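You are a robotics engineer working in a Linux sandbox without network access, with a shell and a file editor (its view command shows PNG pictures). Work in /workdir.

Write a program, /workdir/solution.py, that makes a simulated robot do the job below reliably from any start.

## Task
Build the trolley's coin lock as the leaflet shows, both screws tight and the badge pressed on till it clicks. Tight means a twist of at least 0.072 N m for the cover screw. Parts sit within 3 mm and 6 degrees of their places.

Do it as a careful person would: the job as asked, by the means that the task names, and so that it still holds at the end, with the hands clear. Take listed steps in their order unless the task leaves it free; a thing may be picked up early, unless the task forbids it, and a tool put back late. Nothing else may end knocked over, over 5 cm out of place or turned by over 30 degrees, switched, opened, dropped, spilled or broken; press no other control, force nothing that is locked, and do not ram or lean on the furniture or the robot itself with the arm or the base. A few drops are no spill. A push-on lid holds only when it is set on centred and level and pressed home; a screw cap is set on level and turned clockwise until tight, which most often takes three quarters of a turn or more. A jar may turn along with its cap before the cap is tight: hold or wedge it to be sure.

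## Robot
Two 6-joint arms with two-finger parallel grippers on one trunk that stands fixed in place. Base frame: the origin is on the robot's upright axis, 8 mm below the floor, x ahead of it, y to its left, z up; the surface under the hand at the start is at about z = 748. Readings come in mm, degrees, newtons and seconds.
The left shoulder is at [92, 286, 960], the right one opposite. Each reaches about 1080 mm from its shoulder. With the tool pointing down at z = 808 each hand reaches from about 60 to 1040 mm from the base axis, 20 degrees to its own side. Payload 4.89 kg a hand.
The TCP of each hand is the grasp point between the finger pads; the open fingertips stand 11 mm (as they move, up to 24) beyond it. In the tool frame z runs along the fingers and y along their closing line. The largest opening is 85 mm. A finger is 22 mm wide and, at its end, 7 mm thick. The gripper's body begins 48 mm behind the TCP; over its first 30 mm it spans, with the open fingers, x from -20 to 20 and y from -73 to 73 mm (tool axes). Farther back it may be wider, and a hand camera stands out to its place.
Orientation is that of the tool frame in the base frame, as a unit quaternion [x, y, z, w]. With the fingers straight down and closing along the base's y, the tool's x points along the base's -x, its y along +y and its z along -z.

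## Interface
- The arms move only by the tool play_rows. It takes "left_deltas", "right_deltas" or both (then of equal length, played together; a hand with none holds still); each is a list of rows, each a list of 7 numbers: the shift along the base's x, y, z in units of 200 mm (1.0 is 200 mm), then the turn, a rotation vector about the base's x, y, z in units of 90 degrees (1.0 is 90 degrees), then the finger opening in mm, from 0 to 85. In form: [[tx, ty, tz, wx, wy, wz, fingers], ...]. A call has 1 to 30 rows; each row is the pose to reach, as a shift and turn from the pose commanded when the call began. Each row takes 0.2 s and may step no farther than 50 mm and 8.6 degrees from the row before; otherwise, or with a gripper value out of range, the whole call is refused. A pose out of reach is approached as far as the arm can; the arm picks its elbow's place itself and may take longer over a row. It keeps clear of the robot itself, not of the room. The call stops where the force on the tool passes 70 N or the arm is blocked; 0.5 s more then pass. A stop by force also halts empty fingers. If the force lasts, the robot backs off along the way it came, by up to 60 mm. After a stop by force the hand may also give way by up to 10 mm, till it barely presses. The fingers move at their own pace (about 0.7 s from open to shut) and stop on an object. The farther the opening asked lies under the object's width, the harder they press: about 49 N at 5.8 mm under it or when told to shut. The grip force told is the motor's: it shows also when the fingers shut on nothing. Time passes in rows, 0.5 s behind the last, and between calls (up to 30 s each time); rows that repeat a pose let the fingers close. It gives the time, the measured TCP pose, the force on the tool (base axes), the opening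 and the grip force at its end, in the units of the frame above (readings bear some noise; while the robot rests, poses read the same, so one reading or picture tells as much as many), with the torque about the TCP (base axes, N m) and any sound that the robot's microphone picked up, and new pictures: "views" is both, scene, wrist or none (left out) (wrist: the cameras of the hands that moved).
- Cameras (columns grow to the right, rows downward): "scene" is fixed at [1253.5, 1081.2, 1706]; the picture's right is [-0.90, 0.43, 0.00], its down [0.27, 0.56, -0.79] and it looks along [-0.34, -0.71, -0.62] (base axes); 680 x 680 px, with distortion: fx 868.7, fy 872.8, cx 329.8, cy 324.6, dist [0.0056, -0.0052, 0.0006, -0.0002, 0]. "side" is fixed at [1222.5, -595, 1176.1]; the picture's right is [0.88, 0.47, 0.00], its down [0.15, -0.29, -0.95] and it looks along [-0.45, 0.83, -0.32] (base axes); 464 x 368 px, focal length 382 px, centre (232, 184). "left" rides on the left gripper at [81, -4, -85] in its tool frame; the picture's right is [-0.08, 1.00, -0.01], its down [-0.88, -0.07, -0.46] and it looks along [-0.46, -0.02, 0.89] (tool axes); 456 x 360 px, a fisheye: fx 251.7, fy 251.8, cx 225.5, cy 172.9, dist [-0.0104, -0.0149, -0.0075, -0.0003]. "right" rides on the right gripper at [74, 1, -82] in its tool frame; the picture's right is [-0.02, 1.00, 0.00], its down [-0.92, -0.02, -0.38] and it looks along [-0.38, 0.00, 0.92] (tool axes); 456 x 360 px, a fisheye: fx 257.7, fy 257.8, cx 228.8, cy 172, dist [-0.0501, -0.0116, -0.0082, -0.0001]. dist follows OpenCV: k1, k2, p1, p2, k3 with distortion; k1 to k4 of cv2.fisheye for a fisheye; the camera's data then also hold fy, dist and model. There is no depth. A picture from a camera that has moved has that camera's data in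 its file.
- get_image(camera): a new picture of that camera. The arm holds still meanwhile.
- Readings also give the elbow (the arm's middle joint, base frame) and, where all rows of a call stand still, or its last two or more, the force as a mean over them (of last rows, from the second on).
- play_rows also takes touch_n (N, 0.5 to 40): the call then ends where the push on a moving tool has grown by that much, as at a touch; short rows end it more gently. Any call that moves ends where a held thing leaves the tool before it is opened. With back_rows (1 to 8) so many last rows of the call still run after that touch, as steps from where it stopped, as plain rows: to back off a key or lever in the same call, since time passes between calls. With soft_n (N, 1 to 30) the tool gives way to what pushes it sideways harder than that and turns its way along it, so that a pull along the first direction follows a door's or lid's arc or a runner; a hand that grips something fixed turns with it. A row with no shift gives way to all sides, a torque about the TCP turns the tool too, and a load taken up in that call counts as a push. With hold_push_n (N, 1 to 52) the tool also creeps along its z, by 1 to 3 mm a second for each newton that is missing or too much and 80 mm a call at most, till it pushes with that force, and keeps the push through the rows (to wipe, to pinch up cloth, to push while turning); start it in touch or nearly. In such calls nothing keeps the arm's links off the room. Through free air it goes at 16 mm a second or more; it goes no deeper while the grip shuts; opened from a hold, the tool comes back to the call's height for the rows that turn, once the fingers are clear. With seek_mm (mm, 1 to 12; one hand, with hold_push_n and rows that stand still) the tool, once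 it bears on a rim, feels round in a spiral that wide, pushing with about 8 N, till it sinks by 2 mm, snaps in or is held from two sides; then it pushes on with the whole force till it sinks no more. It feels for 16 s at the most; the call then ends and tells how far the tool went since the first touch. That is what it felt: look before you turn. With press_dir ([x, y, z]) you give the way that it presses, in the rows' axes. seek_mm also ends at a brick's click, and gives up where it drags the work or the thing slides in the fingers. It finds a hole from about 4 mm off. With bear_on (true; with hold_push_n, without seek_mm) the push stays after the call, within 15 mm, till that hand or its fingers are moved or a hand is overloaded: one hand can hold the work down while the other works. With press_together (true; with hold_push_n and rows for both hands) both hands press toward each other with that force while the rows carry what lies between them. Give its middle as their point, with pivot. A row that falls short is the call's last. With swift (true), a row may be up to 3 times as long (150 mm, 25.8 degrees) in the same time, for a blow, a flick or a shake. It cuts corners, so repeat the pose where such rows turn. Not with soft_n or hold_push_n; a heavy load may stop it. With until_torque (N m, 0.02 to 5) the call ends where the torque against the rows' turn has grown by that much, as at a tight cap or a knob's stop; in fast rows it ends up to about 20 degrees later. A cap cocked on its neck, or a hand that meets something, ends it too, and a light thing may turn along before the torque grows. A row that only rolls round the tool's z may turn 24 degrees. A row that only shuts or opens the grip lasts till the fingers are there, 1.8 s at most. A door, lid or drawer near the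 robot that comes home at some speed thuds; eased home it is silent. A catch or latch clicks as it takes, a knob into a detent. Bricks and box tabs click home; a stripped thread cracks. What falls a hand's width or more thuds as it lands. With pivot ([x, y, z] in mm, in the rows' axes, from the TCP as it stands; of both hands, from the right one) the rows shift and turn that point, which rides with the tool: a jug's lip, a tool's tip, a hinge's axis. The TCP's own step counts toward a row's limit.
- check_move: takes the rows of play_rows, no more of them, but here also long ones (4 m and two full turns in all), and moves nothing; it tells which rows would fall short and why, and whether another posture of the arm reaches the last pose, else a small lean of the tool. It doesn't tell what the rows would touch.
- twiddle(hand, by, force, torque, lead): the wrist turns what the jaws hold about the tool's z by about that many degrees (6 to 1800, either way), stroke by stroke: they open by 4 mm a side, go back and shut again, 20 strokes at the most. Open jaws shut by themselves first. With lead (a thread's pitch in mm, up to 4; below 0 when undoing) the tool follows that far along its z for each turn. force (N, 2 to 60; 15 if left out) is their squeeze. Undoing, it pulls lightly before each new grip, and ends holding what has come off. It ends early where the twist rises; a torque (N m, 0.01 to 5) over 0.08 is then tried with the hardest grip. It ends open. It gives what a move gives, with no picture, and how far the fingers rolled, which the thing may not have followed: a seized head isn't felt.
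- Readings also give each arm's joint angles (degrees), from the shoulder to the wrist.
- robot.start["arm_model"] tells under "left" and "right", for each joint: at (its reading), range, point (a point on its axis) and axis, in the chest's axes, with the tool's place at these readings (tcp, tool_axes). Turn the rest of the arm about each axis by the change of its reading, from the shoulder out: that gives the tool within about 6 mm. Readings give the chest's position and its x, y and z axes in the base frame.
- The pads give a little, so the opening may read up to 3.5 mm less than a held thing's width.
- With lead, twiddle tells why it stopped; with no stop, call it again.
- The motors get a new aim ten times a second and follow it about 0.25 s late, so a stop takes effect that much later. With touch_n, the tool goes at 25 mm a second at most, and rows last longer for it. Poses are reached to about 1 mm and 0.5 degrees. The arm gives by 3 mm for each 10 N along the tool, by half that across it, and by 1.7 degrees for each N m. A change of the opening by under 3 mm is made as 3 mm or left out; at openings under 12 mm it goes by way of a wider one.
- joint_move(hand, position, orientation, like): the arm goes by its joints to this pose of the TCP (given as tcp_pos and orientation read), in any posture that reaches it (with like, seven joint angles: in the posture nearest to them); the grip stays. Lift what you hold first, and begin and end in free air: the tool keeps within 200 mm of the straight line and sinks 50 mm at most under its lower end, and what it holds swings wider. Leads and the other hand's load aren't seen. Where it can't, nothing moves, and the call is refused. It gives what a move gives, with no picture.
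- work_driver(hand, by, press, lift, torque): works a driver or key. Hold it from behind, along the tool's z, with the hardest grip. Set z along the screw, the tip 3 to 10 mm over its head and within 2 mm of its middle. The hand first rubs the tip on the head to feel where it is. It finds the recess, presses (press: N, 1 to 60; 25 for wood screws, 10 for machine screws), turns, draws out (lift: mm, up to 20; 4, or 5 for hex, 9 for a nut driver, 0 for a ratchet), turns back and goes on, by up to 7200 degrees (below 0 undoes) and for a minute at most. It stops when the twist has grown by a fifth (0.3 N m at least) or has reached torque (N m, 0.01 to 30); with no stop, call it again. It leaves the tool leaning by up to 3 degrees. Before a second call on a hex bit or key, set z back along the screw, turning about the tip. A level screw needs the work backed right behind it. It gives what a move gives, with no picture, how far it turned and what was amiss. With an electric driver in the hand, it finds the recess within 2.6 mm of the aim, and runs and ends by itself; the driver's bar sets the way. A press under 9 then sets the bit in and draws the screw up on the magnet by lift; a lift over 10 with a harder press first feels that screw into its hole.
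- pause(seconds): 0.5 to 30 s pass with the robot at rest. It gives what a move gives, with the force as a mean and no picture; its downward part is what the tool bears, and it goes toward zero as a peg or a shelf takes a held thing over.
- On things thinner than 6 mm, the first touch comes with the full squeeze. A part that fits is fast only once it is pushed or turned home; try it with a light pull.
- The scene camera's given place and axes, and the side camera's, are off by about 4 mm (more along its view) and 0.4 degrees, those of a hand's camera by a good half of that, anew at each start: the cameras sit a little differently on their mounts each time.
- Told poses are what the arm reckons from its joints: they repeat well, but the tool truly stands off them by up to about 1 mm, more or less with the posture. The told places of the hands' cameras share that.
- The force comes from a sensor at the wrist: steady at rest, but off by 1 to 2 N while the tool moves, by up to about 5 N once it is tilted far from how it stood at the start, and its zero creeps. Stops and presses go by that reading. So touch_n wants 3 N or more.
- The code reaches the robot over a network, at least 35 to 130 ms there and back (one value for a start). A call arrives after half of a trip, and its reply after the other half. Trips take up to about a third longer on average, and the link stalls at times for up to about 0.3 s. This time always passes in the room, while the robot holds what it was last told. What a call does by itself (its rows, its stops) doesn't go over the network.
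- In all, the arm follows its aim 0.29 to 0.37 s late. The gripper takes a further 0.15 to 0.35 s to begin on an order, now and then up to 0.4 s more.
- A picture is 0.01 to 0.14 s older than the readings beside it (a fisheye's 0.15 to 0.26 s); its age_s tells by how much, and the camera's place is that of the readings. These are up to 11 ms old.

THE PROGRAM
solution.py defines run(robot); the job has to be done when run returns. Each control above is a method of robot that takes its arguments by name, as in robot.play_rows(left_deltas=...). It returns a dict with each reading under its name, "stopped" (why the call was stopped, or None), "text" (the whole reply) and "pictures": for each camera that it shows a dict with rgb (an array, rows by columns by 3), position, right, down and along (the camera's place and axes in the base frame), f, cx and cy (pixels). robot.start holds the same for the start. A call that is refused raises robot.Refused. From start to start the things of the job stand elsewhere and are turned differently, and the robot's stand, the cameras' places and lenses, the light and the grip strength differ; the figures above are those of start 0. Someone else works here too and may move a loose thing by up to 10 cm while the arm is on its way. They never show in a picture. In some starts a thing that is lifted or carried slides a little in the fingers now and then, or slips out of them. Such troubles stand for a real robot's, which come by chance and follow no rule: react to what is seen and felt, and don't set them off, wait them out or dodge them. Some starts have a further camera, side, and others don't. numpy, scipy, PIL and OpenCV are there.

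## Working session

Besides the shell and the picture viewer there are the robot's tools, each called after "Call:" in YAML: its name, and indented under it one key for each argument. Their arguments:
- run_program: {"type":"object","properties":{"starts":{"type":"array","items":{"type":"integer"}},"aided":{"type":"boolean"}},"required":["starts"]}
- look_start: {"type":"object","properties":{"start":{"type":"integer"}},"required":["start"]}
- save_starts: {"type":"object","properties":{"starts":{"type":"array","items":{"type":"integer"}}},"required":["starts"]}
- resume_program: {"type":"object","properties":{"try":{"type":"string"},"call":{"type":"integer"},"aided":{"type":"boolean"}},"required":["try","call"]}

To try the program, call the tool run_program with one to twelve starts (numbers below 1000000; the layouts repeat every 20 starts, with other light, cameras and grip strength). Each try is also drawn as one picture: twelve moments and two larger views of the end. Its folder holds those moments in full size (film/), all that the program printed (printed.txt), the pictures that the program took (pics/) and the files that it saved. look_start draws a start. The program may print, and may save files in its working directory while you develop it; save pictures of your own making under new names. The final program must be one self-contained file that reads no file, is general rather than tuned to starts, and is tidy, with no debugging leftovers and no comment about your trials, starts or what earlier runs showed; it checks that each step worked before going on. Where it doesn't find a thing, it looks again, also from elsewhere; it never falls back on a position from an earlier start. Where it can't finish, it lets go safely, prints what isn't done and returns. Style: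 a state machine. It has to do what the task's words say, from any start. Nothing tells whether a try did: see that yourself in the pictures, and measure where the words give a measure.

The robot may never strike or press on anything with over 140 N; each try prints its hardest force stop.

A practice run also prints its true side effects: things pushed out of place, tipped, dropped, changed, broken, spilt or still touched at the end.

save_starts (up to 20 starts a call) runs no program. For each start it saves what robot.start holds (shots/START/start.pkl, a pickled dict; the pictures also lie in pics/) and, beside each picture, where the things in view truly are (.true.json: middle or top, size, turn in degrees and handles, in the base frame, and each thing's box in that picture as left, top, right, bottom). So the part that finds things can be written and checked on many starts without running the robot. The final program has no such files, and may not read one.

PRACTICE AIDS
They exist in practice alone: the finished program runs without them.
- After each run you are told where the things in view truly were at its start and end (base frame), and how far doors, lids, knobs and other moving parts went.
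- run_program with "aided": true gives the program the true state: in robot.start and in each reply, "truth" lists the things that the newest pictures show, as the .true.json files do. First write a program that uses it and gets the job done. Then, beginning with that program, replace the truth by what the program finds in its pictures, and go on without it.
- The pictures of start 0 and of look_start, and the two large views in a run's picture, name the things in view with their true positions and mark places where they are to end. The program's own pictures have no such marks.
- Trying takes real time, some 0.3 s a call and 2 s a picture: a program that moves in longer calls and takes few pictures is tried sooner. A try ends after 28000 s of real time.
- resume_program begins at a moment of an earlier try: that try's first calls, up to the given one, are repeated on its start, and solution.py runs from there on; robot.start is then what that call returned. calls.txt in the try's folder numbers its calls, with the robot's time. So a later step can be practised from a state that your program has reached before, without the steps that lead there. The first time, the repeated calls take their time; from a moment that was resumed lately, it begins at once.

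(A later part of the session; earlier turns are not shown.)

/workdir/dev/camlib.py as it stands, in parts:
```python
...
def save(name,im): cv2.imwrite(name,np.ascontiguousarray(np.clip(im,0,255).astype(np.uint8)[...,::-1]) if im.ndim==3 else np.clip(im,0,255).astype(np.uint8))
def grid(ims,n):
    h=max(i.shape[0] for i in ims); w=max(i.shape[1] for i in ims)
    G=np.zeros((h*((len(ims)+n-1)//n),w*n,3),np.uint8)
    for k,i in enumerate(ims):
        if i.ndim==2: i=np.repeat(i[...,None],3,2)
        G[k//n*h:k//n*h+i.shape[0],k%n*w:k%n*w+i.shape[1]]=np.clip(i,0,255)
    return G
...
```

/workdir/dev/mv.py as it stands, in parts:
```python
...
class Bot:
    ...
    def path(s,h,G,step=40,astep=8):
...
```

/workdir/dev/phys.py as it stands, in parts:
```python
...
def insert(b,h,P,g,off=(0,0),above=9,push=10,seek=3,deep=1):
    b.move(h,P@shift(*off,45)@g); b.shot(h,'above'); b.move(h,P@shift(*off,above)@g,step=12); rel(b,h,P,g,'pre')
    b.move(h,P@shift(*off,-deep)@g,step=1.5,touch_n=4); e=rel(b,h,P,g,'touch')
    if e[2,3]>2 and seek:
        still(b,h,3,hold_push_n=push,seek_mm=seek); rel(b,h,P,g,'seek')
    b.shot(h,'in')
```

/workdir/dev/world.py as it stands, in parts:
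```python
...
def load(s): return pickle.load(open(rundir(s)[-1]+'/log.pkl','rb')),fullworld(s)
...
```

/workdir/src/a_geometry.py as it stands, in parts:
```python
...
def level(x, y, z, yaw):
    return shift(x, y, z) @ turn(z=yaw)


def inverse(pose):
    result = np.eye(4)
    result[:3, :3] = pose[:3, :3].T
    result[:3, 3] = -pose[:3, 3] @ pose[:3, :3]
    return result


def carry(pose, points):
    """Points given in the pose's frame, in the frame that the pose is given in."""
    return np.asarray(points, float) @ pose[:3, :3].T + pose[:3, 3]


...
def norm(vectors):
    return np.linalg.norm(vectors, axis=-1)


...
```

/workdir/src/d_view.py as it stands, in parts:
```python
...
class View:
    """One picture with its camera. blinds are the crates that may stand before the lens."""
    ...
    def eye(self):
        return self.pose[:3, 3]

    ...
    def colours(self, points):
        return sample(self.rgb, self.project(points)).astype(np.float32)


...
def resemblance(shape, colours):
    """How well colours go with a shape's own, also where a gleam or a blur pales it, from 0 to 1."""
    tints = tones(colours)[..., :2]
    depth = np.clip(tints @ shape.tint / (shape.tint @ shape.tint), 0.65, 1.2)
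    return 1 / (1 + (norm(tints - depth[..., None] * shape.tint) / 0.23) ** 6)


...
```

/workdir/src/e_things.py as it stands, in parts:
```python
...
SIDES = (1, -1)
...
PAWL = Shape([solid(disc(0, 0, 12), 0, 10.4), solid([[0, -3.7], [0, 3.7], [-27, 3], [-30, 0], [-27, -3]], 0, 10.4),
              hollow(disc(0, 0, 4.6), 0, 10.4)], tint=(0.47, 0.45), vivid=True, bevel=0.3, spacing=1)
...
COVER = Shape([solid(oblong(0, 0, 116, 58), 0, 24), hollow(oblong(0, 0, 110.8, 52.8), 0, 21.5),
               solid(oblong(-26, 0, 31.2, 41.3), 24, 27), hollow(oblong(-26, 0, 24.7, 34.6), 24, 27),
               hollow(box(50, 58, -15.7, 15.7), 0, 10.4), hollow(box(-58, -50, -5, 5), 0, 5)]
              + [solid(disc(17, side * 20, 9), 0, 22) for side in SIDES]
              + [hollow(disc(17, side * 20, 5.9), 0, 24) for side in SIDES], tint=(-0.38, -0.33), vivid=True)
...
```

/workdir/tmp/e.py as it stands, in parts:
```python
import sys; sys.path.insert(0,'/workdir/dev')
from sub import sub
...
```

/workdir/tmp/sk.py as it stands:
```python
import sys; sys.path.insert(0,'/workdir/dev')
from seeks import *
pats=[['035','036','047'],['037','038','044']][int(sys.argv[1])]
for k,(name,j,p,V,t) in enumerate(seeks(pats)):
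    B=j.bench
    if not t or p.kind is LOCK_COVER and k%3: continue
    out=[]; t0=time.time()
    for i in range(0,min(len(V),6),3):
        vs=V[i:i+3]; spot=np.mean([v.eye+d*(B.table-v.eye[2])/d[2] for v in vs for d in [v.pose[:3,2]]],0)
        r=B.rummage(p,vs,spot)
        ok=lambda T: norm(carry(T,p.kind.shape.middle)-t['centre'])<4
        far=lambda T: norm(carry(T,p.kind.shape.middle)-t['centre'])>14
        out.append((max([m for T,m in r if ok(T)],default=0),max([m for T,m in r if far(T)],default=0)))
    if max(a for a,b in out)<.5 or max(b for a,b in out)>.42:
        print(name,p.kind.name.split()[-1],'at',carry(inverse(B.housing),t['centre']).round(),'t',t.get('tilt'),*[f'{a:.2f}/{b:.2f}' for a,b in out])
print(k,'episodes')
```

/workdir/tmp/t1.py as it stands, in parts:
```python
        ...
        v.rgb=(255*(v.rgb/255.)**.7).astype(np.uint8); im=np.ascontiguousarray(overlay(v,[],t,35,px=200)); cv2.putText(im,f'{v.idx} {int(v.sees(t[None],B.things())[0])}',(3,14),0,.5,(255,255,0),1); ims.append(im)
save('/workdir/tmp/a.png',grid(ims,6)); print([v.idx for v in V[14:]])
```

```bash
cd /workdir && cp tmp/solution_v10.py solution.py; cat dev/endchk.py
```

```text
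"reads lines 'start: name x y z yaw; ...' (as told after a run) and compares with the finished lock"
import sys,re,numpy as np
REF=dict(drawer=[(43.8,0,-11.3)],slide=[(-12,0,-11.3)],anchor=[(-56,0,-11.3)],buffer=[(-24,21.2,-10.8),(-24,-21.2,-10.8)],pawl=[(-14,12.5,-8.5),(-14,-12.5,-8.5)],plate=[(-14,0,1.7)],cover=[(0,0,0)],screw=[(17,20,-2),(17,-20,-2)],badge=[(-26,0,16.5)])
for l in sys.stdin:
    s,r=l.split(':'); P=[(w[0],np.array(w[1:],float)) for w in map(str.split,r.split(';'))]
    c=next(v for n,v in P if n=='cover'); a=np.radians(c[3]-90); R=np.array([[np.cos(a),np.sin(a),0],[-np.sin(a),np.cos(a),0],[0,0,1]])
    d=[(min(np.linalg.norm(R@(v[:3]-c[:3])-q) for q in REF[n]),n) for n,v in P]
    t=[(abs((v[3]-c[3]+m/2)%m-m/2),n) for n,v in P if n not in('buffer','screw') for m in [180 if n=='slide' else 360]]
    print(s,len(P),'parts told; worst %.1f mm (%s)'%max(d),'%.0f deg (%s)'%max(t))
```

Call:
run_program:
  starts: [1020,1021,1022,1023,1024,1025,1026,1027,1028,1029]

```text
start 1020: the program ran to its end; ended at 1891 s after 822 calls; force stops 0; side effects: none; picture: runs/060_start1020/film.png
truly, at the start (base frame, mm): coin drawer middle [959.0, 123.0, 755.0], turned 57.0 degrees; locking slide middle [974.0, 72.0, 755.0], turned 84.0 degrees; chain anchor middle [937.0, -58.0, 755.0], turned 61.0 degrees; pawl buffer middle [827.0, 401.0, 759.0], turned 100.0 degrees; pawl middle [882.0, 110.0, 753.0], turned 105.0 degrees; pawl buffer middle [819.0, 445.0, 759.0], turned 100.0 degrees; pawl middle [724.0, 0.0, 753.0], turned 93.0 degrees; guide plate middle [834.0, -32.0, 753.0], turned 130.0 degrees; lock cover middle [695.0, 397.0, 762.0], turned 112.0 degrees; cover screw middle [844.0, 313.0, 767.0], turned 100.0 degrees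; cover screw middle [835.0, 357.0, 767.0], turned 100.0 degrees; coin badge middle [912.0, 429.0, 753.0], turned 130.0 degrees; electric cross screwdriver middle [659.0, 490.0, 907.0], turned 100.0 degrees; leaflet middle [561.0, -4.0, 886.0], turned 105.0 degrees; way bar (green end pushed in: it drives in; red: o middle [664.0, 490.0, 856.0], slid to 5.0 (shut -5.0, open 5.0); cross screwdriver middle [642.0, 573.0, 849.0], turned 100.0 degrees
truly, at the end (base frame, mm): coin drawer middle [798.0, 192.0, 810.0], turned 100.0 degrees; locking slide middle [744.0, 182.0, 810.0], turned 101.0 degrees; chain anchor middle [700.0, 175.0, 810.0], turned 101.0 degrees; pawl buffer middle [735.0, 159.0, 811.0], turned 20.0 degrees; pawl middle [744.0, 169.0, 813.0], turned 101.0 degrees; pawl buffer middle [728.0, 201.0, 811.0], turned 10.0 degrees; pawl middle [740.0, 194.0, 813.0], turned 101.0 degrees; guide plate middle [742.0, 182.0, 823.0], turned 101.0 degrees; lock cover middle [755.0, 185.0, 822.0], turned 100.0 degrees; cover screw middle [768.0, 207.0, 820.0], turned -4.0 degrees; cover screw middle [776.0, 168.0, 820.0], turned -7.0 degrees; coin badge middle [729.0, 180.0, 838.0], turned 100.0 degrees; electric cross screwdriver middle [661.0, 490.0, 907.0], turned 100.0 degrees; cross screwdriver middle [642.0, 573.0, 849.0], turned 100.0 degrees; way bar (green end pushed in: it drives in; red: o middle [665.0, 491.0, 856.0], slid to 5.0 (shut -5.0, open 5.0); stock carton middle [585.0, -382.0, 803.0], turned 100.0 degrees
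truly, parts that move: way bar (green end pushed in: it drives in; red: o slides from -5 (shut) to 5 (open) mm: 5 at the start, 5 to 5 on the way, 5 at the end; electric cross screwdriver shaft turns from 0 (shut) to 360 (open) degrees: 0 at the start, -3884.1 to 0 on the way, -3884.1 at the end
Trouble: what the left hand held slipped out
Trouble: the pawl buffer doesn't sit in its place
Trouble: the pawl buffer doesn't sit in its place
Trouble: there is no way to take the pawl buffer
Trouble: what the left hand held slipped out
Trouble: there is no way to take the pawl buffer
Trouble: the pawl buffer wasn't gripped
Trouble: the pawl buffer wasn't gripped
Trouble: the pawl buffer doesn't sit in its place
Trouble: the pawl buffer doesn't sit in its place

start 1021: the program ran to its end; ended at 941 s after 402 calls; force stops 0; side effects: none; picture: runs/060_start1021/film.png
truly, at the start (base frame, mm): coin drawer middle [894.0, 43.0, 742.0], turned 69.0 degrees; locking slide middle [816.0, 45.0, 742.0], turned -47.0 degrees; chain anchor middle [1014.0, -37.0, 742.0], turned 74.0 degrees; pawl buffer middle [840.0, 408.0, 746.0], turned 102.0 degrees; pawl middle [937.0, -61.0, 740.0], turned -80.0 degrees; pawl buffer middle [830.0, 452.0, 746.0], turned 102.0 degrees; pawl middle [824.0, -67.0, 740.0], turned 94.0 degrees; guide plate middle [780.0, -149.0, 740.0], turned 124.0 degrees; lock cover middle [618.0, 386.0, 749.0], turned 104.0 degrees; cover screw middle [858.0, 320.0, 755.0], turned 102.0 degrees; cover screw middle [849.0, 364.0, 755.0], turned 102.0 degrees; coin badge middle [941.0, 494.0, 740.0], turned 131.0 degrees; electric cross screwdriver middle [670.0, 492.0, 894.0], turned 102.0 degrees; way bar (green end pushed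 in: it drives in; red: o middle [674.0, 493.0, 843.0], slid to 5.0 (shut -5.0, open 5.0); cross screwdriver middle [650.0, 575.0, 836.0], turned 102.0 degrees; electric cross screwdriver shaft middle [669.0, 492.0, 790.0], turned to 0.0 degrees (shut 0.0, open 360.0)
truly, at the end (base frame, mm): coin drawer middle [816.0, 199.0, 797.0], turned 103.0 degrees; locking slide middle [762.0, 187.0, 797.0], turned -78.0 degrees; chain anchor middle [718.0, 177.0, 797.0], turned 102.0 degrees; pawl buffer middle [745.0, 206.0, 798.0], turned 177.0 degrees; pawl middle [763.0, 174.0, 800.0], turned 102.0 degrees; pawl buffer middle [754.0, 164.0, 798.0], turned 177.0 degrees; pawl middle [757.0, 199.0, 800.0], turned 102.0 degrees; guide plate middle [760.0, 186.0, 810.0], turned 102.0 degrees; lock cover middle [774.0, 189.0, 809.0], turned 102.0 degrees; cover screw middle [786.0, 213.0, 807.0], turned -3.0 degrees; cover screw middle [794.0, 173.0, 807.0], turned -9.0 degrees; coin badge middle [748.0, 184.0, 825.0], turned 102.0 degrees; electric cross screwdriver middle [671.0, 495.0, 894.0], turned 102.0 degrees; cross screwdriver middle [650.0, 575.0, 836.0], turned 102.0 degrees; way bar (green end pushed in: it drives in; red: o middle [675.0, 495.0, 843.0], slid to 5.0 (shut -5.0, open 5.0); electric cross screwdriver shaft middle [669.0, 492.0, 790.0], turned to -3886.1 degrees (shut 0.0, open 360.0)
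truly, parts that move: way bar (green end pushed in: it drives in; red: o slides from -5 (shut) to 5 (open) mm: 5 at the start, 5 to 5 on the way, 5 at the end; electric cross screwdriver shaft turns from 0 (shut) to 360 (open) degrees: 0 at the start, -3886.1 to 0 on the way, -3886.1 at the end

start 1022: the program ran to its end; ended at 763 s after 326 calls; force stops 0; side effects: none; picture: runs/060_start1022/film.png
truly, at the start (base frame, mm): coin drawer middle [884.0, 202.0, 739.0], turned 73.0 degrees; locking slide middle [801.0, -5.0, 739.0], turned -63.0 degrees; chain anchor middle [889.0, -154.0, 739.0], turned 115.0 degrees; pawl buffer middle [799.0, 437.0, 743.0], turned 104.0 degrees; pawl middle [843.0, 100.0, 737.0], turned 122.0 degrees; pawl buffer middle [788.0, 481.0, 743.0], turned 104.0 degrees; pawl middle [728.0, 54.0, 737.0], turned 81.0 degrees; guide plate middle [893.0, -37.0, 737.0], turned 137.0 degrees; lock cover middle [669.0, 401.0, 745.0], turned 114.0 degrees; cover screw middle [820.0, 350.0, 751.0], turned 104.0 degrees; cover screw middle [810.0, 393.0, 751.0], turned 104.0 degrees; coin badge middle [843.0, 515.0, 737.0], turned 69.0 degrees; electric cross screwdriver middle [626.0, 516.0, 891.0], turned 104.0 degrees; way bar (green end pushed in: it drives in; red: o middle [631.0, 517.0, 840.0], slid to 5.0 (shut -5.0, open 5.0); cross screwdriver middle [604.0, 598.0, 833.0], turned 104.0 degrees; electric cross screwdriver shaft middle [626.0, 516.0, 787.0], turned to 0.0 degrees (shut 0.0, open 360.0)
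truly, at the end (base frame, mm): coin drawer middle [781.0, 227.0, 794.0], turned 104.0 degrees; locking slide middle [728.0, 214.0, 794.0], turned -76.0 degrees; chain anchor middle [685.0, 203.0, 794.0], turned 104.0 degrees; pawl middle [729.0, 201.0, 797.0], turned 104.0 degrees; pawl middle [723.0, 225.0, 797.0], turned 104.0 degrees; guide plate middle [725.0, 214.0, 807.0], turned 104.0 degrees; lock cover middle [740.0, 217.0, 805.0], turned 104.0 degrees; cover screw middle [751.0, 240.0, 804.0], turned 0.0 degrees; cover screw middle [760.0, 201.0, 804.0], turned -2.0 degrees; coin badge middle [714.0, 211.0, 822.0], turned 104.0 degrees; electric cross screwdriver middle [627.0, 517.0, 891.0], turned 104.0 degrees; way bar (green end pushed in: it drives in; red: o middle [631.0, 518.0, 840.0], slid to 5.0 (shut -5.0, open 5.0); cross screwdriver middle [604.0, 598.0, 833.0], turned 104.0 degrees; electric cross screwdriver shaft middle [626.0, 516.0, 787.0], turned to -3969.2 degrees (shut 0.0, open 360.0); stock carton middle [644.0, -315.0, 785.0], turned 142.0 degrees; stock carton middle [404.0, 656.0, 773.0], turned 100.0 degrees
truly, parts that move: way bar (green end pushed in: it drives in; red: o slides from -5 (shut) to 5 (open) mm: 5 at the start, 5 to 5 on the way, 5 at the end; electric cross screwdriver shaft turns from 0 (shut) to 360 (open) degrees: 0 at the start, -3969.2 to 0 on the way, -3969.2 at the end

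start 1023: the program ran to its end; ended at 851 s after 360 calls; force stops 0; side effects: none; picture: runs/060_start1023/film.png
truly, at the start (base frame, mm): coin drawer middle [1004.0, -11.0, 755.0], turned 117.0 degrees; locking slide middle [896.0, -157.0, 755.0], turned 60.0 degrees; chain anchor middle [988.0, -202.0, 755.0], turned 72.0 degrees; pawl buffer middle [892.0, 238.0, 758.0], turned 91.0 degrees; pawl middle [790.0, -108.0, 752.0], turned 105.0 degrees; pawl buffer middle [891.0, 283.0, 758.0], turned 91.0 degrees; pawl middle [861.0, -214.0, 752.0], turned 72.0 degrees; guide plate middle [799.0, -317.0, 752.0], turned 74.0 degrees; lock cover middle [649.0, 248.0, 761.0], turned 96.0 degrees; cover screw middle [894.0, 148.0, 767.0], turned 91.0 degrees; cover screw middle [893.0, 193.0, 767.0], turned 91.0 degrees; coin badge middle [976.0, 346.0, 753.0], turned 70.0 degrees; electric cross screwdriver middle [741.0, 353.0, 906.0], turned 91.0 degrees; leaflet middle [594.0, -50.0, 884.0], turned 100.0 degrees; way bar (green end pushed in: it drives in; red: o middle [745.0, 353.0, 856.0], slid to 5.0 (shut -5.0, open 5.0); cross screwdriver middle [737.0, 438.0, 848.0], turned 91.0 degrees
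truly, at the end (base frame, mm): coin drawer middle [829.0, 36.0, 810.0], turned 91.0 degrees; locking slide middle [774.0, 36.0, 810.0], turned -89.0 degrees; chain anchor middle [730.0, 35.0, 810.0], turned 91.0 degrees; pawl middle [772.0, 23.0, 812.0], turned 91.0 degrees; pawl middle [771.0, 48.0, 812.0], turned 90.0 degrees; guide plate middle [771.0, 35.0, 823.0], turned 91.0 degrees; lock cover middle [786.0, 35.0, 821.0], turned 91.0 degrees; cover screw middle [802.0, 56.0, 819.0], turned -10.0 degrees; cover screw middle [803.0, 16.0, 819.0], turned -17.0 degrees; coin badge middle [760.0, 35.0, 837.0], turned 91.0 degrees; stock carton middle [556.0, -428.0, 801.0], turned 37.0 degrees; electric cross screwdriver middle [741.0, 352.0, 906.0], turned 91.0 degrees; stock carton middle [550.0, 486.0, 786.0], turned 116.0 degrees; cross screwdriver middle [737.0, 438.0, 848.0], turned 91.0 degrees; way bar (green end pushed in: it drives in; red: o middle [746.0, 352.0, 856.0], slid to 5.0 (shut -5.0, open 5.0); electric cross screwdriver shaft middle [740.0, 352.0, 802.0], turned to -3894.3 degrees (shut 0.0, open 360.0)
truly, parts that move: way bar (green end pushed in: it drives in; red: o slides from -5 (shut) to 5 (open) mm: 5 at the start, 5 to 5 on the way, 5 at the end; electric cross screwdriver shaft turns from 0 (shut) to 360 (open) degrees: 0 at the start, -3894.3 to 0 on the way, -3894.3 at the end

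start 1024: the program ran to its end; ended at 994 s after 407 calls; force stops 0; side effects: none; picture: runs/060_start1024/film.png
truly, at the start (base frame, mm): coin drawer middle [767.0, -278.0, 743.0], turned 69.0 degrees; locking slide middle [824.0, -218.0, 743.0], turned 88.0 degrees; chain anchor middle [866.0, -396.0, 743.0], turned 113.0 degrees; pawl buffer middle [922.0, 145.0, 747.0], turned 84.0 degrees; pawl middle [770.0, -235.0, 741.0], turned 71.0 degrees; pawl buffer middle [927.0, 189.0, 747.0], turned 84.0 degrees; pawl middle [889.0, -172.0, 741.0], turned 114.0 degrees; guide plate middle [862.0, -300.0, 741.0], turned 130.0 degrees; lock cover middle [747.0, 190.0, 749.0], turned 51.0 degrees; cover screw middle [912.0, 55.0, 755.0], turned 84.0 degrees; cover screw middle [917.0, 100.0, 755.0], turned 84.0 degrees; coin badge middle [1022.0, 232.0, 741.0], turned 85.0 degrees; electric cross screwdriver middle [787.0, 278.0, 895.0], turned 84.0 degrees; leaflet middle [584.0, -163.0, 862.0], turned 85.0 degrees; way bar (green end pushed in: it drives in; red: o middle [792.0, 277.0, 844.0], slid to 5.0 (shut -5.0, open 5.0); cross screwdriver middle [795.0, 363.0, 837.0], turned 84.0 degrees
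truly, at the end (base frame, mm): coin drawer middle [834.0, -46.0, 798.0], turned 84.0 degrees; locking slide middle [779.0, -41.0, 798.0], turned 84.0 degrees; chain anchor middle [735.0, -36.0, 798.0], turned 84.0 degrees; pawl buffer middle [764.0, -60.0, 799.0], turned 83.0 degrees; pawl middle [776.0, -53.0, 801.0], turned 82.0 degrees; pawl buffer middle [769.0, -18.0, 799.0], turned 99.0 degrees; pawl middle [779.0, -27.0, 801.0], turned 82.0 degrees; guide plate middle [777.0, -40.0, 811.0], turned 83.0 degrees; lock cover middle [791.0, -42.0, 809.0], turned 83.0 degrees; cover screw middle [810.0, -24.0, 808.0], turned -11.0 degrees; cover screw middle [805.0, -64.0, 808.0], turned -89.0 degrees; coin badge middle [765.0, -39.0, 826.0], turned 83.0 degrees; stock carton middle [500.0, -533.0, 791.0], turned 82.0 degrees; stock carton middle [582.0, 483.0, 779.0], turned 99.0 degrees; electric cross screwdriver middle [788.0, 276.0, 895.0], turned 84.0 degrees; cross screwdriver middle [795.0, 363.0, 837.0], turned 84.0 degrees
truly, parts that move: way bar (green end pushed in: it drives in; red: o slides from -5 (shut) to 5 (open) mm: 5 at the start, 5 to 5 on the way, 5 at the end; electric cross screwdriver shaft turns from 0 (shut) to 360 (open) degrees: 0 at the start, -3875.8 to 0 on the way, -3875.8 at the end
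Trouble: the locking slide wasn't gripped

start 1025: the program ran to its end; ended at 903 s after 364 calls; force stops 0; side effects: none; picture: runs/060_start1025/film.png
truly, at the start (base frame, mm): coin drawer middle [871.0, -27.0, 752.0], turned 51.0 degrees; locking slide middle [662.0, -147.0, 752.0], turned -112.0 degrees; chain anchor middle [827.0, 471.0, 752.0], turned -156.0 degrees; pawl buffer middle [834.0, 369.0, 756.0], turned 99.0 degrees; pawl middle [796.0, -17.0, 750.0], turned 56.0 degrees; pawl buffer middle [827.0, 414.0, 756.0], turned 99.0 degrees; pawl middle [850.0, 59.0, 750.0], turned -71.0 degrees; guide plate middle [912.0, -224.0, 750.0], turned 79.0 degrees; lock cover middle [718.0, 354.0, 759.0], turned 102.0 degrees; cover screw middle [848.0, 281.0, 765.0], turned 99.0 degrees; cover screw middle [841.0, 325.0, 765.0], turned 99.0 degrees; coin badge middle [771.0, -88.0, 750.0], turned -174.0 degrees; electric cross screwdriver middle [668.0, 461.0, 904.0], turned 99.0 degrees; way bar (green end pushed in: it drives in; red: o middle [672.0, 462.0, 853.0], slid to 5.0 (shut -5.0, open 5.0); leaflet middle [535.0, 112.0, 881.0], turned 105.0 degrees; cross screwdriver middle [652.0, 545.0, 846.0], turned 99.0 degrees
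truly, at the end (base frame, mm): coin drawer middle [800.0, 162.0, 807.0], turned 99.0 degrees; locking slide middle [746.0, 152.0, 807.0], turned 99.0 degrees; chain anchor middle [703.0, 145.0, 807.0], turned 99.0 degrees; pawl buffer middle [730.0, 171.0, 808.0], turned 25.0 degrees; pawl middle [742.0, 164.0, 810.0], turned 99.0 degrees; pawl buffer middle [737.0, 129.0, 808.0], turned 24.0 degrees; pawl middle [746.0, 140.0, 810.0], turned 99.0 degrees; guide plate middle [744.0, 152.0, 820.0], turned 97.0 degrees; lock cover middle [758.0, 154.0, 819.0], turned 99.0 degrees; cover screw middle [771.0, 177.0, 817.0], turned -8.0 degrees; cover screw middle [778.0, 137.0, 817.0], turned -3.0 degrees; coin badge middle [732.0, 150.0, 835.0], turned 100.0 degrees; electric cross screwdriver middle [668.0, 462.0, 904.0], turned 99.0 degrees; cross screwdriver middle [652.0, 545.0, 846.0], turned 99.0 degrees; way bar (green end pushed in: it drives in; red: o middle [673.0, 462.0, 853.0], slid to 5.0 (shut -5.0, open 5.0); stock carton middle [623.0, -366.0, 802.0], turned 146.0 degrees
truly, parts that move: way bar (green end pushed in: it drives in; red: o slides from -5 (shut) to 5 (open) mm: 5 at the start, 5 to 5 on the way, 5 at the end; electric cross screwdriver shaft turns from 0 (shut) to 360 (open) degrees: 0 at the start, -3880.5 to 0 on the way, -3880.5 at the end
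Trouble: what the right hand held slipped out

start 1026: the program ran to its end; ended at 1004 s after 419 calls; force stops 0; side effects: none; picture: runs/060_start1026/film.png
truly, at the start (base frame, mm): coin drawer middle [976.0, -20.0, 752.0], turned 100.0 degrees; locking slide middle [988.0, -81.0, 752.0], turned 95.0 degrees; chain anchor middle [889.0, -151.0, 752.0], turned 101.0 degrees; pawl buffer middle [883.0, 292.0, 755.0], turned 93.0 degrees; pawl middle [792.0, -95.0, 749.0], turned 114.0 degrees; pawl buffer middle [881.0, 337.0, 755.0], turned 93.0 degrees; pawl middle [886.0, -192.0, 749.0], turned 89.0 degrees; guide plate middle [818.0, -187.0, 749.0], turned 115.0 degrees; lock cover middle [642.0, 224.0, 758.0], turned 114.0 degrees; cover screw middle [889.0, 202.0, 764.0], turned 93.0 degrees; cover screw middle [886.0, 247.0, 764.0], turned 93.0 degrees; coin badge middle [870.0, 390.0, 750.0], turned 74.0 degrees; electric cross screwdriver middle [728.0, 401.0, 903.0], turned 93.0 degrees; cross screwdriver middle [721.0, 486.0, 845.0], turned 93.0 degrees; way bar (green end pushed in: it drives in; red: o middle [733.0, 401.0, 853.0], slid to 5.0 (shut -5.0, open 5.0); electric cross screwdriver shaft middle [727.0, 401.0, 799.0], turned to 0.0 degrees (shut 0.0, open 360.0)
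truly, at the end (base frame, mm): coin drawer middle [829.0, 88.0, 807.0], turned 93.0 degrees; locking slide middle [773.0, 86.0, 807.0], turned 93.0 degrees; chain anchor middle [729.0, 83.0, 807.0], turned 93.0 degrees; pawl middle [770.0, 98.0, 809.0], turned 93.0 degrees; pawl middle [772.0, 73.0, 809.0], turned 93.0 degrees; guide plate middle [771.0, 86.0, 820.0], turned 93.0 degrees; lock cover middle [785.0, 86.0, 818.0], turned 93.0 degrees; cover screw middle [801.0, 107.0, 816.0], turned -37.0 degrees; cover screw middle [803.0, 67.0, 816.0], turned -48.0 degrees; coin badge middle [759.0, 85.0, 834.0], turned 93.0 degrees; electric cross screwdriver middle [729.0, 402.0, 903.0], turned 93.0 degrees; stock carton middle [567.0, -445.0, 798.0], turned 84.0 degrees; cross screwdriver middle [721.0, 486.0, 845.0], turned 93.0 degrees; stock carton middle [490.0, 555.0, 786.0], turned 98.0 degrees; way bar (green end pushed in: it drives in; red: o middle [733.0, 402.0, 853.0], slid to 5.0 (shut -5.0, open 5.0); electric cross screwdriver shaft middle [727.0, 401.0, 799.0], turned to -3943.9 degrees (shut 0.0, open 360.0)
truly, parts that move: way bar (green end pushed in: it drives in; red: o slides from -5 (shut) to 5 (open) mm: 5 at the start, 5 to 5 on the way, 5 at the end; electric cross screwdriver shaft turns from 0 (shut) to 360 (open) degrees: 0 at the start, -3943.9 to 0 on the way, -3943.9 at the end

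start 1027: the program ran to its end; ended at 885 s after 377 calls; force stops 0; side effects: none; picture: runs/060_start1027/film.png
truly, at the start (base frame, mm): coin drawer middle [726.0, -245.0, 738.0], turned 89.0 degrees; locking slide middle [799.0, -302.0, 738.0], turned 92.0 degrees; chain anchor middle [950.0, -333.0, 738.0], turned 67.0 degrees; pawl buffer middle [896.0, 143.0, 741.0], turned 85.0 degrees; pawl middle [817.0, -180.0, 736.0], turned 98.0 degrees; pawl buffer middle [899.0, 188.0, 741.0], turned 85.0 degrees; pawl middle [748.0, -191.0, 736.0], turned 109.0 degrees; guide plate middle [753.0, -377.0, 735.0], turned 75.0 degrees; lock cover middle [731.0, 169.0, 744.0], turned 77.0 degrees; cover screw middle [888.0, 53.0, 750.0], turned 85.0 degrees; cover screw middle [892.0, 98.0, 750.0], turned 85.0 degrees; coin badge middle [1021.0, 196.0, 736.0], turned 95.0 degrees; electric cross screwdriver middle [757.0, 272.0, 889.0], turned 85.0 degrees; leaflet middle [521.0, -91.0, 866.0], turned 85.0 degrees; way bar (green end pushed in: it drives in; red: o middle [761.0, 272.0, 839.0], slid to 5.0 (shut -5.0, open 5.0); cross screwdriver middle [761.0, 357.0, 831.0], turned 85.0 degrees
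truly, at the end (base frame, mm): coin drawer middle [813.0, -51.0, 793.0], turned 85.0 degrees; locking slide middle [757.0, -47.0, 793.0], turned 85.0 degrees; chain anchor middle [713.0, -43.0, 793.0], turned 85.0 degrees; pawl middle [757.0, -34.0, 796.0], turned 87.0 degrees; pawl middle [755.0, -59.0, 796.0], turned 85.0 degrees; guide plate middle [756.0, -46.0, 806.0], turned 85.0 degrees; lock cover middle [769.0, -48.0, 804.0], turned 85.0 degrees; cover screw middle [785.0, -69.0, 802.0], turned -28.0 degrees; cover screw middle [788.0, -29.0, 802.0], turned -28.0 degrees; coin badge middle [743.0, -46.0, 821.0], turned 85.0 degrees; stock carton middle [448.0, -551.0, 784.0], turned 90.0 degrees; stock carton middle [570.0, 484.0, 769.0], turned 60.0 degrees; electric cross screwdriver middle [758.0, 274.0, 889.0], turned 86.0 degrees; cross screwdriver middle [761.0, 357.0, 831.0], turned 85.0 degrees; way bar (green end pushed in: it drives in; red: o middle [762.0, 273.0, 839.0], slid to 5.0 (shut -5.0, open 5.0)
truly, parts that move: way bar (green end pushed in: it drives in; red: o slides from -5 (shut) to 5 (open) mm: 5 at the start, 5 to 5 on the way, 5 at the end; electric cross screwdriver shaft turns from 0 (shut) to 360 (open) degrees: 0 at the start, -3905 to 0 on the way, -3905 at the end

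start 1028: the program ran to its end; ended at 765 s after 337 calls; force stops 0; side effects: none; picture: runs/060_start1028/film.png
truly, at the start (base frame, mm): coin drawer middle [824.0, 50.0, 755.0], turned 113.0 degrees; locking slide middle [853.0, 556.0, 755.0], turned 170.0 degrees; chain anchor middle [919.0, -63.0, 755.0], turned 129.0 degrees; pawl buffer middle [816.0, 422.0, 758.0], turned 85.0 degrees; pawl middle [741.0, 53.0, 753.0], turned 103.0 degrees; pawl buffer middle [805.0, 465.0, 758.0], turned 104.0 degrees; pawl middle [875.0, 116.0, 753.0], turned 73.0 degrees; guide plate middle [939.0, 16.0, 752.0], turned 83.0 degrees; lock cover middle [686.0, 370.0, 761.0], turned 105.0 degrees; cover screw middle [838.0, 334.0, 767.0], turned 104.0 degrees; cover screw middle [827.0, 378.0, 767.0], turned 104.0 degrees; coin badge middle [787.0, -36.0, 753.0], turned 28.0 degrees; electric cross screwdriver middle [643.0, 499.0, 906.0], turned 104.0 degrees; way bar (green end pushed in: it drives in; red: o middle [647.0, 500.0, 856.0], slid to 5.0 (shut -5.0, open 5.0); cross screwdriver middle [620.0, 581.0, 848.0], turned 104.0 degrees; electric cross screwdriver shaft middle [642.0, 499.0, 803.0], turned to 0.0 degrees (shut 0.0, open 360.0)
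truly, at the end (base frame, mm): coin drawer middle [800.0, 211.0, 810.0], turned 104.0 degrees; locking slide middle [745.0, 198.0, 810.0], turned 104.0 degrees; chain anchor middle [703.0, 187.0, 810.0], turned 104.0 degrees; pawl buffer middle [729.0, 216.0, 810.0], turned 159.0 degrees; pawl buffer middle [740.0, 174.0, 810.0], turned 28.0 degrees; pawl middle [741.0, 209.0, 813.0], turned 104.0 degrees; guide plate middle [744.0, 197.0, 823.0], turned 104.0 degrees; lock cover middle [758.0, 201.0, 821.0], turned 104.0 degrees; cover screw middle [769.0, 224.0, 819.0], turned 2.0 degrees; cover screw middle [779.0, 185.0, 819.0], turned 5.0 degrees; coin badge middle [733.0, 195.0, 838.0], turned 104.0 degrees; electric cross screwdriver middle [644.0, 499.0, 906.0], turned 104.0 degrees; cross screwdriver middle [620.0, 581.0, 848.0], turned 104.0 degrees; way bar (green end pushed in: it drives in; red: o middle [648.0, 500.0, 856.0], slid to 5.0 (shut -5.0, open 5.0); electric cross screwdriver shaft middle [642.0, 499.0, 803.0], turned to -3962.1 degrees (shut 0.0, open 360.0); stock carton middle [643.0, -318.0, 802.0], turned 87.0 degrees
truly, parts that move: way bar (green end pushed in: it drives in; red: o slides from -5 (shut) to 5 (open) mm: 5 at the start, 5 to 5 on the way, 5 at the end; electric cross screwdriver shaft turns from 0 (shut) to 360 (open) degrees: 0 at the start, -3962.1 to 0 on the way, -3962.1 at the end

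start 1029: the program ran to its end; ended at 823 s after 353 calls; force stops 0; side effects: none; picture: runs/060_start1029/film.png
truly, at the start (base frame, mm): coin drawer middle [910.0, -215.0, 756.0], turned 78.0 degrees; locking slide middle [824.0, -133.0, 756.0], turned -54.0 degrees; chain anchor middle [836.0, -327.0, 756.0], turned 83.0 degrees; pawl buffer middle [891.0, 228.0, 759.0], turned 90.0 degrees; pawl middle [887.0, -279.0, 753.0], turned -62.0 degrees; pawl buffer middle [891.0, 273.0, 759.0], turned 90.0 degrees; pawl middle [705.0, -168.0, 753.0], turned 83.0 degrees; guide plate middle [975.0, 346.0, 753.0], turned 117.0 degrees; lock cover middle [744.0, 206.0, 762.0], turned 82.0 degrees; cover screw middle [892.0, 138.0, 768.0], turned 90.0 degrees; cover screw middle [892.0, 183.0, 768.0], turned 90.0 degrees; coin badge middle [793.0, -265.0, 754.0], turned -157.0 degrees; electric cross screwdriver middle [741.0, 345.0, 907.0], turned 90.0 degrees; way bar (green end pushed in: it drives in; red: o middle [746.0, 345.0, 857.0], slid to 5.0 (shut -5.0, open 5.0); cross screwdriver middle [738.0, 430.0, 849.0], turned 90.0 degrees; electric cross screwdriver shaft middle [741.0, 345.0, 803.0], turned to 0.0 degrees (shut 0.0, open 360.0)
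truly, at the end (base frame, mm): coin drawer middle [826.0, 27.0, 811.0], turned 90.0 degrees; locking slide middle [771.0, 28.0, 811.0], turned -89.0 degrees; chain anchor middle [726.0, 27.0, 811.0], turned 90.0 degrees; pawl buffer middle [759.0, 6.0, 811.0], turned 165.0 degrees; pawl middle [769.0, 15.0, 813.0], turned 90.0 degrees; pawl buffer middle [758.0, 48.0, 811.0], turned 0.0 degrees; guide plate middle [769.0, 27.0, 824.0], turned 91.0 degrees; lock cover middle [782.0, 28.0, 822.0], turned 90.0 degrees; cover screw middle [800.0, 48.0, 820.0], turned -16.0 degrees; cover screw middle [800.0, 8.0, 820.0], turned -20.0 degrees; coin badge middle [756.0, 28.0, 838.0], turned 91.0 degrees; stock carton middle [560.0, -481.0, 807.0], turned 135.0 degrees; electric cross screwdriver middle [742.0, 346.0, 907.0], turned 90.0 degrees; cross screwdriver middle [738.0, 430.0, 849.0], turned 90.0 degrees; stock carton middle [550.0, 525.0, 785.0], turned 62.0 degrees; way bar (green end pushed in: it drives in; red: o middle [746.0, 346.0, 857.0], slid to 5.0 (shut -5.0, open 5.0)
truly, parts that move: way bar (green end pushed in: it drives in; red: o slides from -5 (shut) to 5 (open) mm: 5 at the start, 5 to 5 on the way, 5 at the end; electric cross screwdriver shaft turns from 0 (shut) to 360 (open) degrees: 0 at the start, -3897.2 to 0 on the way, -3897.2 at the end
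Trouble: what the right hand held slipped out
```

```bash
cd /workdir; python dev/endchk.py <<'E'
1020: drawer 798 192 810 100; slide 744 182 810 101; anchor 700 175 810 101; buffer 735 159 811 20; pawl 744 169 813 101; buffer 728 201 811 10; pawl 740 194 813 101; plate 742 182 823 101; cover 755 185 822 100; screw 768 207 820 0; screw 776 168 820 0; badge 729 180 838 100
1021: drawer 816 199 797 103; slide 762 187 797 -78; anchor 718 177 797 102; buffer 745 206 798 0; pawl 763 174 800 102; buffer 754 164 798 0; pawl 757 199 800 102; plate 760 186 810 102; cover 774 189 809 102; screw 786 213 807 0; screw 794 173 807 0; badge 748 184 825 102
1022: drawer 781 227 794 104; slide 728 214 794 -76; anchor 685 203 794 104; pawl 729 201 797 104; pawl 723 225 797 104; plate 725 214 807 104; cover 740 217 805 104; screw 751 240 804 0; screw 760 201 804 0; badge 714 211 822 104
1023: drawer 829 36 810 91; slide 774 36 810 -89; anchor 730 35 810 91; pawl 772 23 812 91; pawl 771 48 812 90; plate 771 35 823 91; cover 786 35 821 91; screw 802 56 819 0; screw 803 16 819 0; badge 760 35 837 91
1024: drawer 834 -46 798 84; slide 779 -41 798 84; anchor 735 -36 798 84; buffer 764 -60 799 0; pawl 776 -53 801 82; buffer 769 -18 799 0; pawl 779 -27 801 82; plate 777 -40 811 83; cover 791 -42 809 83; screw 810 -24 808 0; screw 805 -64 808 0; badge 765 -39 826 83
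1025: drawer 800 162 807 99; slide 746 152 807 99; anchor 703 145 807 99; buffer 730 171 808 0; pawl 742 164 810 99; buffer 737 129 808 0; pawl 746 140 810 99; plate 744 152 820 97; cover 758 154 819 99; screw 771 177 817 0; screw 778 137 817 0; badge 732 150 835 100
1026: drawer 829 88 807 93; slide 773 86 807 93; anchor 729 83 807 93; pawl 770 98 809 93; pawl 772 73 809 93; plate 771 86 820 93; cover 785 86 818 93; screw 801 107 816 0; screw 803 67 816 0; badge 759 85 834 93
1027: drawer 813 -51 793 85; slide 757 -47 793 85; anchor 713 -43 793 85; pawl 757 -34 796 87; pawl 755 -59 796 85; plate 756 -46 806 85; cover 769 -48 804 85; screw 785 -69 802 0; screw 788 -29 802 0; badge 743 -46 821 85
1028: drawer 800 211 810 104; slide 745 198 810 104; anchor 703 187 810 104; buffer 729 216 810 0; buffer 740 174 810 0; pawl 741 209 813 104; plate 744 197 823 104; cover 758 201 821 104; screw 769 224 819 0; screw 779 185 819 0; badge 733 195 838 104
1029: drawer 826 27 811 90; slide 771 28 811 -89; anchor 726 27 811 90; buffer 759 6 811 0; pawl 769 15 813 90; buffer 758 48 811 0; plate 769 27 824 91; cover 782 28 822 90; screw 800 48 820 0; screw 800 8 820 0; badge 756 28 838 91
E
ls runs/060_start1025 runs/060_start1025/film; for s in 1022 1025 1029; do ls runs/060_start$s/pics/*.png | wc -l; done
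```

```text
1020 12 parts told; worst 1.5 mm (pawl) 1 deg (slide)
1021 12 parts told; worst 1.7 mm (buffer) 1 deg (drawer)
1022 10 parts told; worst 1.8 mm (screw) 0 deg (slide)
1023 10 parts told; worst 1.2 mm (slide) 1 deg (pawl)
1024 12 parts told; worst 1.5 mm (drawer) 1 deg (slide)
1025 12 parts told; worst 1.8 mm (drawer) 2 deg (plate)
1026 10 parts told; worst 0.8 mm (plate) 0 deg (slide)
1027 10 parts told; worst 1.3 mm (plate) 2 deg (pawl)
1028 11 parts told; worst 1.4 mm (slide) 0 deg (slide)
1029 11 parts told; worst 1.4 mm (plate) 1 deg (slide)
runs/060_start1025:
calls.txt
film
film.png
pics
printed.txt
solution.py

runs/060_start1025/film:
00_0s.png
01_23s.png
02_63s.png
03_119s.png
04_154s.png
05_198s.png
06_279s.png
07_356s.png
08_450s.png
09_559s.png
10_778s.png
11_903s.png
88
100
98
```

```bash
cd /workdir && cat > tmp/t.py <<'E'
import sys,json,os; sys.path.insert(0,'/workdir/dev')
from world import *
C={1020:(755,185,822,100),1021:(774,189,809,102),1022:(740,217,805,104),1023:(786,35,821,91),1024:(791,-42,809,83),1025:(758,154,819,99),1026:(785,86,818,93),1027:(769,-48,804,85),1028:(758,201,821,104),1029:(782,28,822,90)}
ims=[]
g=np.array([[(x,y) for x in np.arange(-80,80,.5)] for y in np.arange(40,-40,-.5)])
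for s,(x,y,z,a) in C.items():
    H=level(x,y,z-13.5,a-90); V=[]
    for n,f in sorted((int(os.path.basename(f).split('_')[0]),f) for f in glob.glob(f'runs/060_start{s}/pics/*t.json'))[-45:]:
        p=json.load(open(f)); p['rgb']=cv2.imread(f[:-4]+'png')[...,::-1].copy(); v=View(p); v.n=n
        c=carry(inverse(v.pose),H[:3,3])
        if norm(c)<215 and norm(c[:2])/c[2]<.45 and c[2]>0: V.append(v)
    blue=lambda v: resemblance(COVER,np.median(v.colours(carry(H,[(x,y,24) for x in(0,5,30,40) for y in(-10,0,10)])),0))>.5
    k=next(i for i,v in enumerate(V) if blue(v))
    for v,h in((V[k-1],9),(V[-1],26)):
        im=np.ascontiguousarray((255*(v.colours(carry(H,np.insert(g,2,h,-1)))/255)**.8).astype(np.uint8)); cv2.putText(im,f'{s} #{v.n}',(3,14),0,.5,(255,255,0),1); ims.append(im)
save('tmp/a.png',grid(ims,4))
E
python tmp/t.py
```

```text
(no output)
```

View /workdir/tmp/a.png

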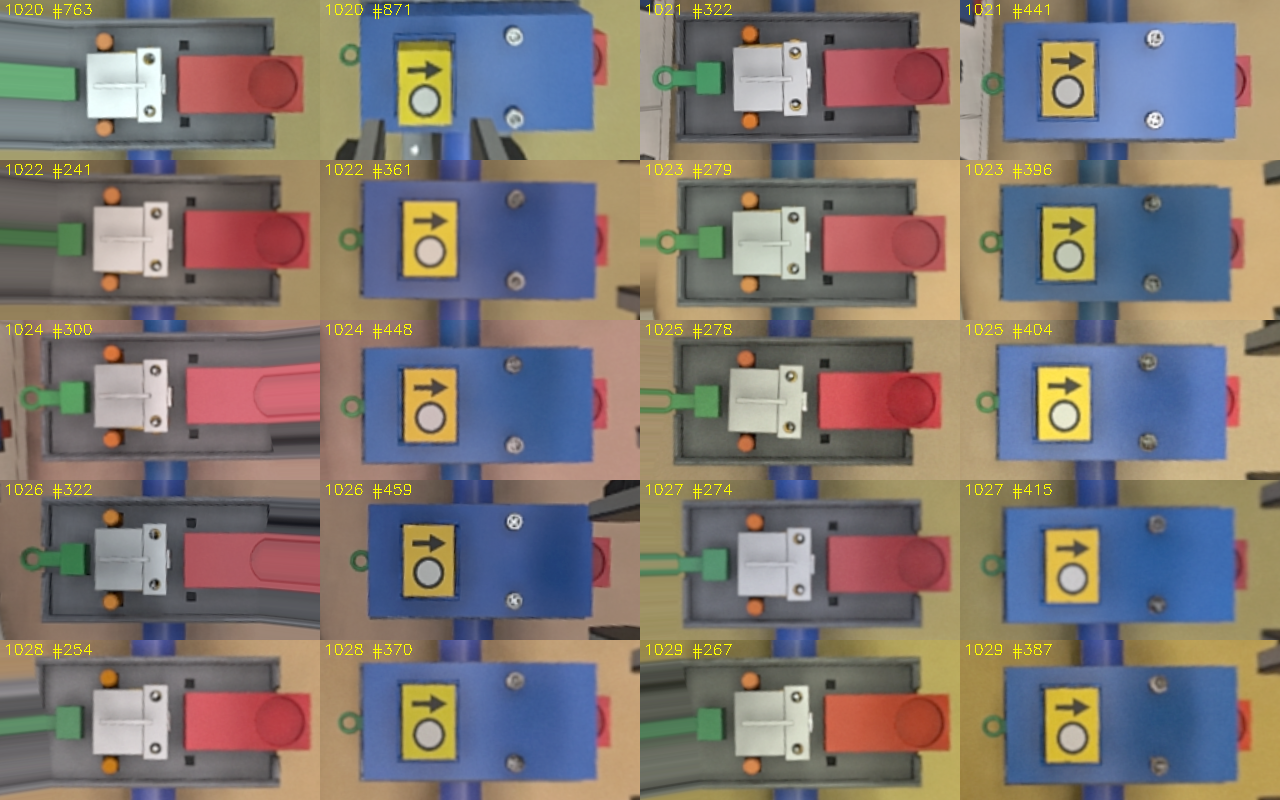

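```bash
cd /workdir && cat > tmp/t2.py <<'E'
exec(open('tmp/t.py').read().split('for s,(x,y,z,a)')[0])
def views(s):
    for n,f in sorted((int(os.path.basename(f).split('_')[0]),f) for f in glob.glob(f'runs/060_start{s}/pics/*t.json')):
        p=json.load(open(f)); p['rgb']=cv2.imread(f[:-4]+'png')[...,::-1].copy(); v=View(p); v.n=n; yield v
def lab(im,t): im=np.ascontiguousarray(im); cv2.putText(im,t,(3,14),0,.5,(255,255,0),1); return im
for s in (1028,1029,1025,1020):
    x,y,z,a=C[s]; H=level(x,y,z-13.5,a-90); best=None
    for v in views(s):
        c=carry(inverse(v.pose),H[:3,3])
        if norm(c)<215 and norm(c[:2])/c[2]<.4 and c[2]>0 and all(resemblance(PAWL,v.colours(carry(H,[(x,k*12.5+d,10) for x in(-12,-16) for d in(-2,0,2)]))).max()>.6 for k in SIDES): best=best or v
    ims.append(lab((255*(best.colours(carry(H,np.insert(g,2,9,-1)))/255)**.8).astype(np.uint8),f'{s} #{best.n}'))
row=[lab(cv2.resize(cv2.imread(sorted(glob.glob(f'runs/060_start{s}/film/*.png'))[-1])[...,::-1],(426,400),interpolation=cv2.INTER_AREA),str(s)) for s in(1020,1025,1029)]
save('tmp/a.png',np.vstack([np.hstack(ims)[:,:1278],np.hstack(row)]))
E
python tmp/t2.py
cat > tmp/t3.py <<'E'
exec(open('tmp/t2.py').read().split('for s in (1028')[0])
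for s in (1025,1029):
    x,y,z,a=C[s]; h=inverse(level(x,y,z-13.5,a-90)); o=[]
    for v in list(views(s))[16:]:
        d=v.pose[:3,2]; q=carry(h,v.eye+d*(z-40-v.eye[2])/d[2]); o.append(f'{v.n}:{q[0]:.0f},{q[1]:.0f}')
    print(s,' '.join(o))
E
python tmp/t3.py
```

```text
1025 42:-15,-573 46:-204,-533 49:74,7 52:100,350 55:109,286 65:-33,17 71:-32,17 73:6,17 79:-157,-286 82:-129,-297 92:1,9 98:1,9 100:84,11 105:59,216 109:125,178 117:-41,26 124:-41,25 126:-20,87 129:59,260 132:124,223 140:-41,-16 146:-41,-16 148:-21,48 152:-13,-217 155:46,-154 163:2,26 168:2,27 170:1,-51 174:56,-61 177:68,-132 186:3,-14 191:3,-14 193:1,-76 197:131,-449 200:80,-386 208:7,11 213:-15,15 216:127,-74 218:14,104 221:-60,77 223:-13,39 225:-3,100 226:-3,99 229:-25,71 231:-5,47 233:-41,87 236:79,-246 239:70,-163 247:41,18 254:40,19 256:105,22 258:-3,217 261:-2,217 269:168,224 275:169,223 278:63,16 280:166,268 283:172,187 290:-5,18 305:-6,18 307:67,18 309:163,127 313:90,126 320:21,40 325:21,40 327:85,37 329:162,168 333:89,170 340:21,1 345:21,0 347:86,-3 349:100,351 353:14,347 359:14,346 361:86,41 368:85,0 376:14,347 385:-35,-190 388:-39,-268 397:-20,19 402:-20,19 404:49,17
1029 39:54,-386 43:-180,-487 46:90,6 50:105,-374 54:41,-360 63:-44,-10 69:-44,-11 71:13,-15 74:-8,-184 77:53,-147 88:-18,9 94:-19,9 96:-81,13 101:146,189 105:92,248 113:-24,10 119:-26,11 121:-39,-61 123:122,206 127:90,199 135:-23,-15 140:-23,-17 142:-10,56 146:-61,-146 149:-73,-215 157:-5,20 162:-4,20 165:-1,82 168:121,-360 171:84,-281 180:27,-82 182:117,-134 185:70,-67 187:52,-127 189:104,-158 191:86,-78 194:39,43 196:3,83 198:98,-165 201:13,-150 209:-3,-19 214:-4,-20 216:-0,57 220:232,369 223:174,305 231:18,-0 236:16,0 238:74,13 243:77,-219 246:148,-241 253:38,10 260:38,9 262:-25,12 267:82,12 269:28,182 272:-60,179 279:20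,-1 285:19,-1 287:86,14 289:150,169 292:100,109 300:37,20 309:36,16 311:106,26 313:127,159 316:100,154 324:36,-18 329:36,-18 331:105,-5 333:136,333 336:39,323 343:39,322 345:108,27 352:109,-14 358:39,323 369:-1,-242 372:26,-315 380:-15,-13 385:-13,-13 387:56,-16
```

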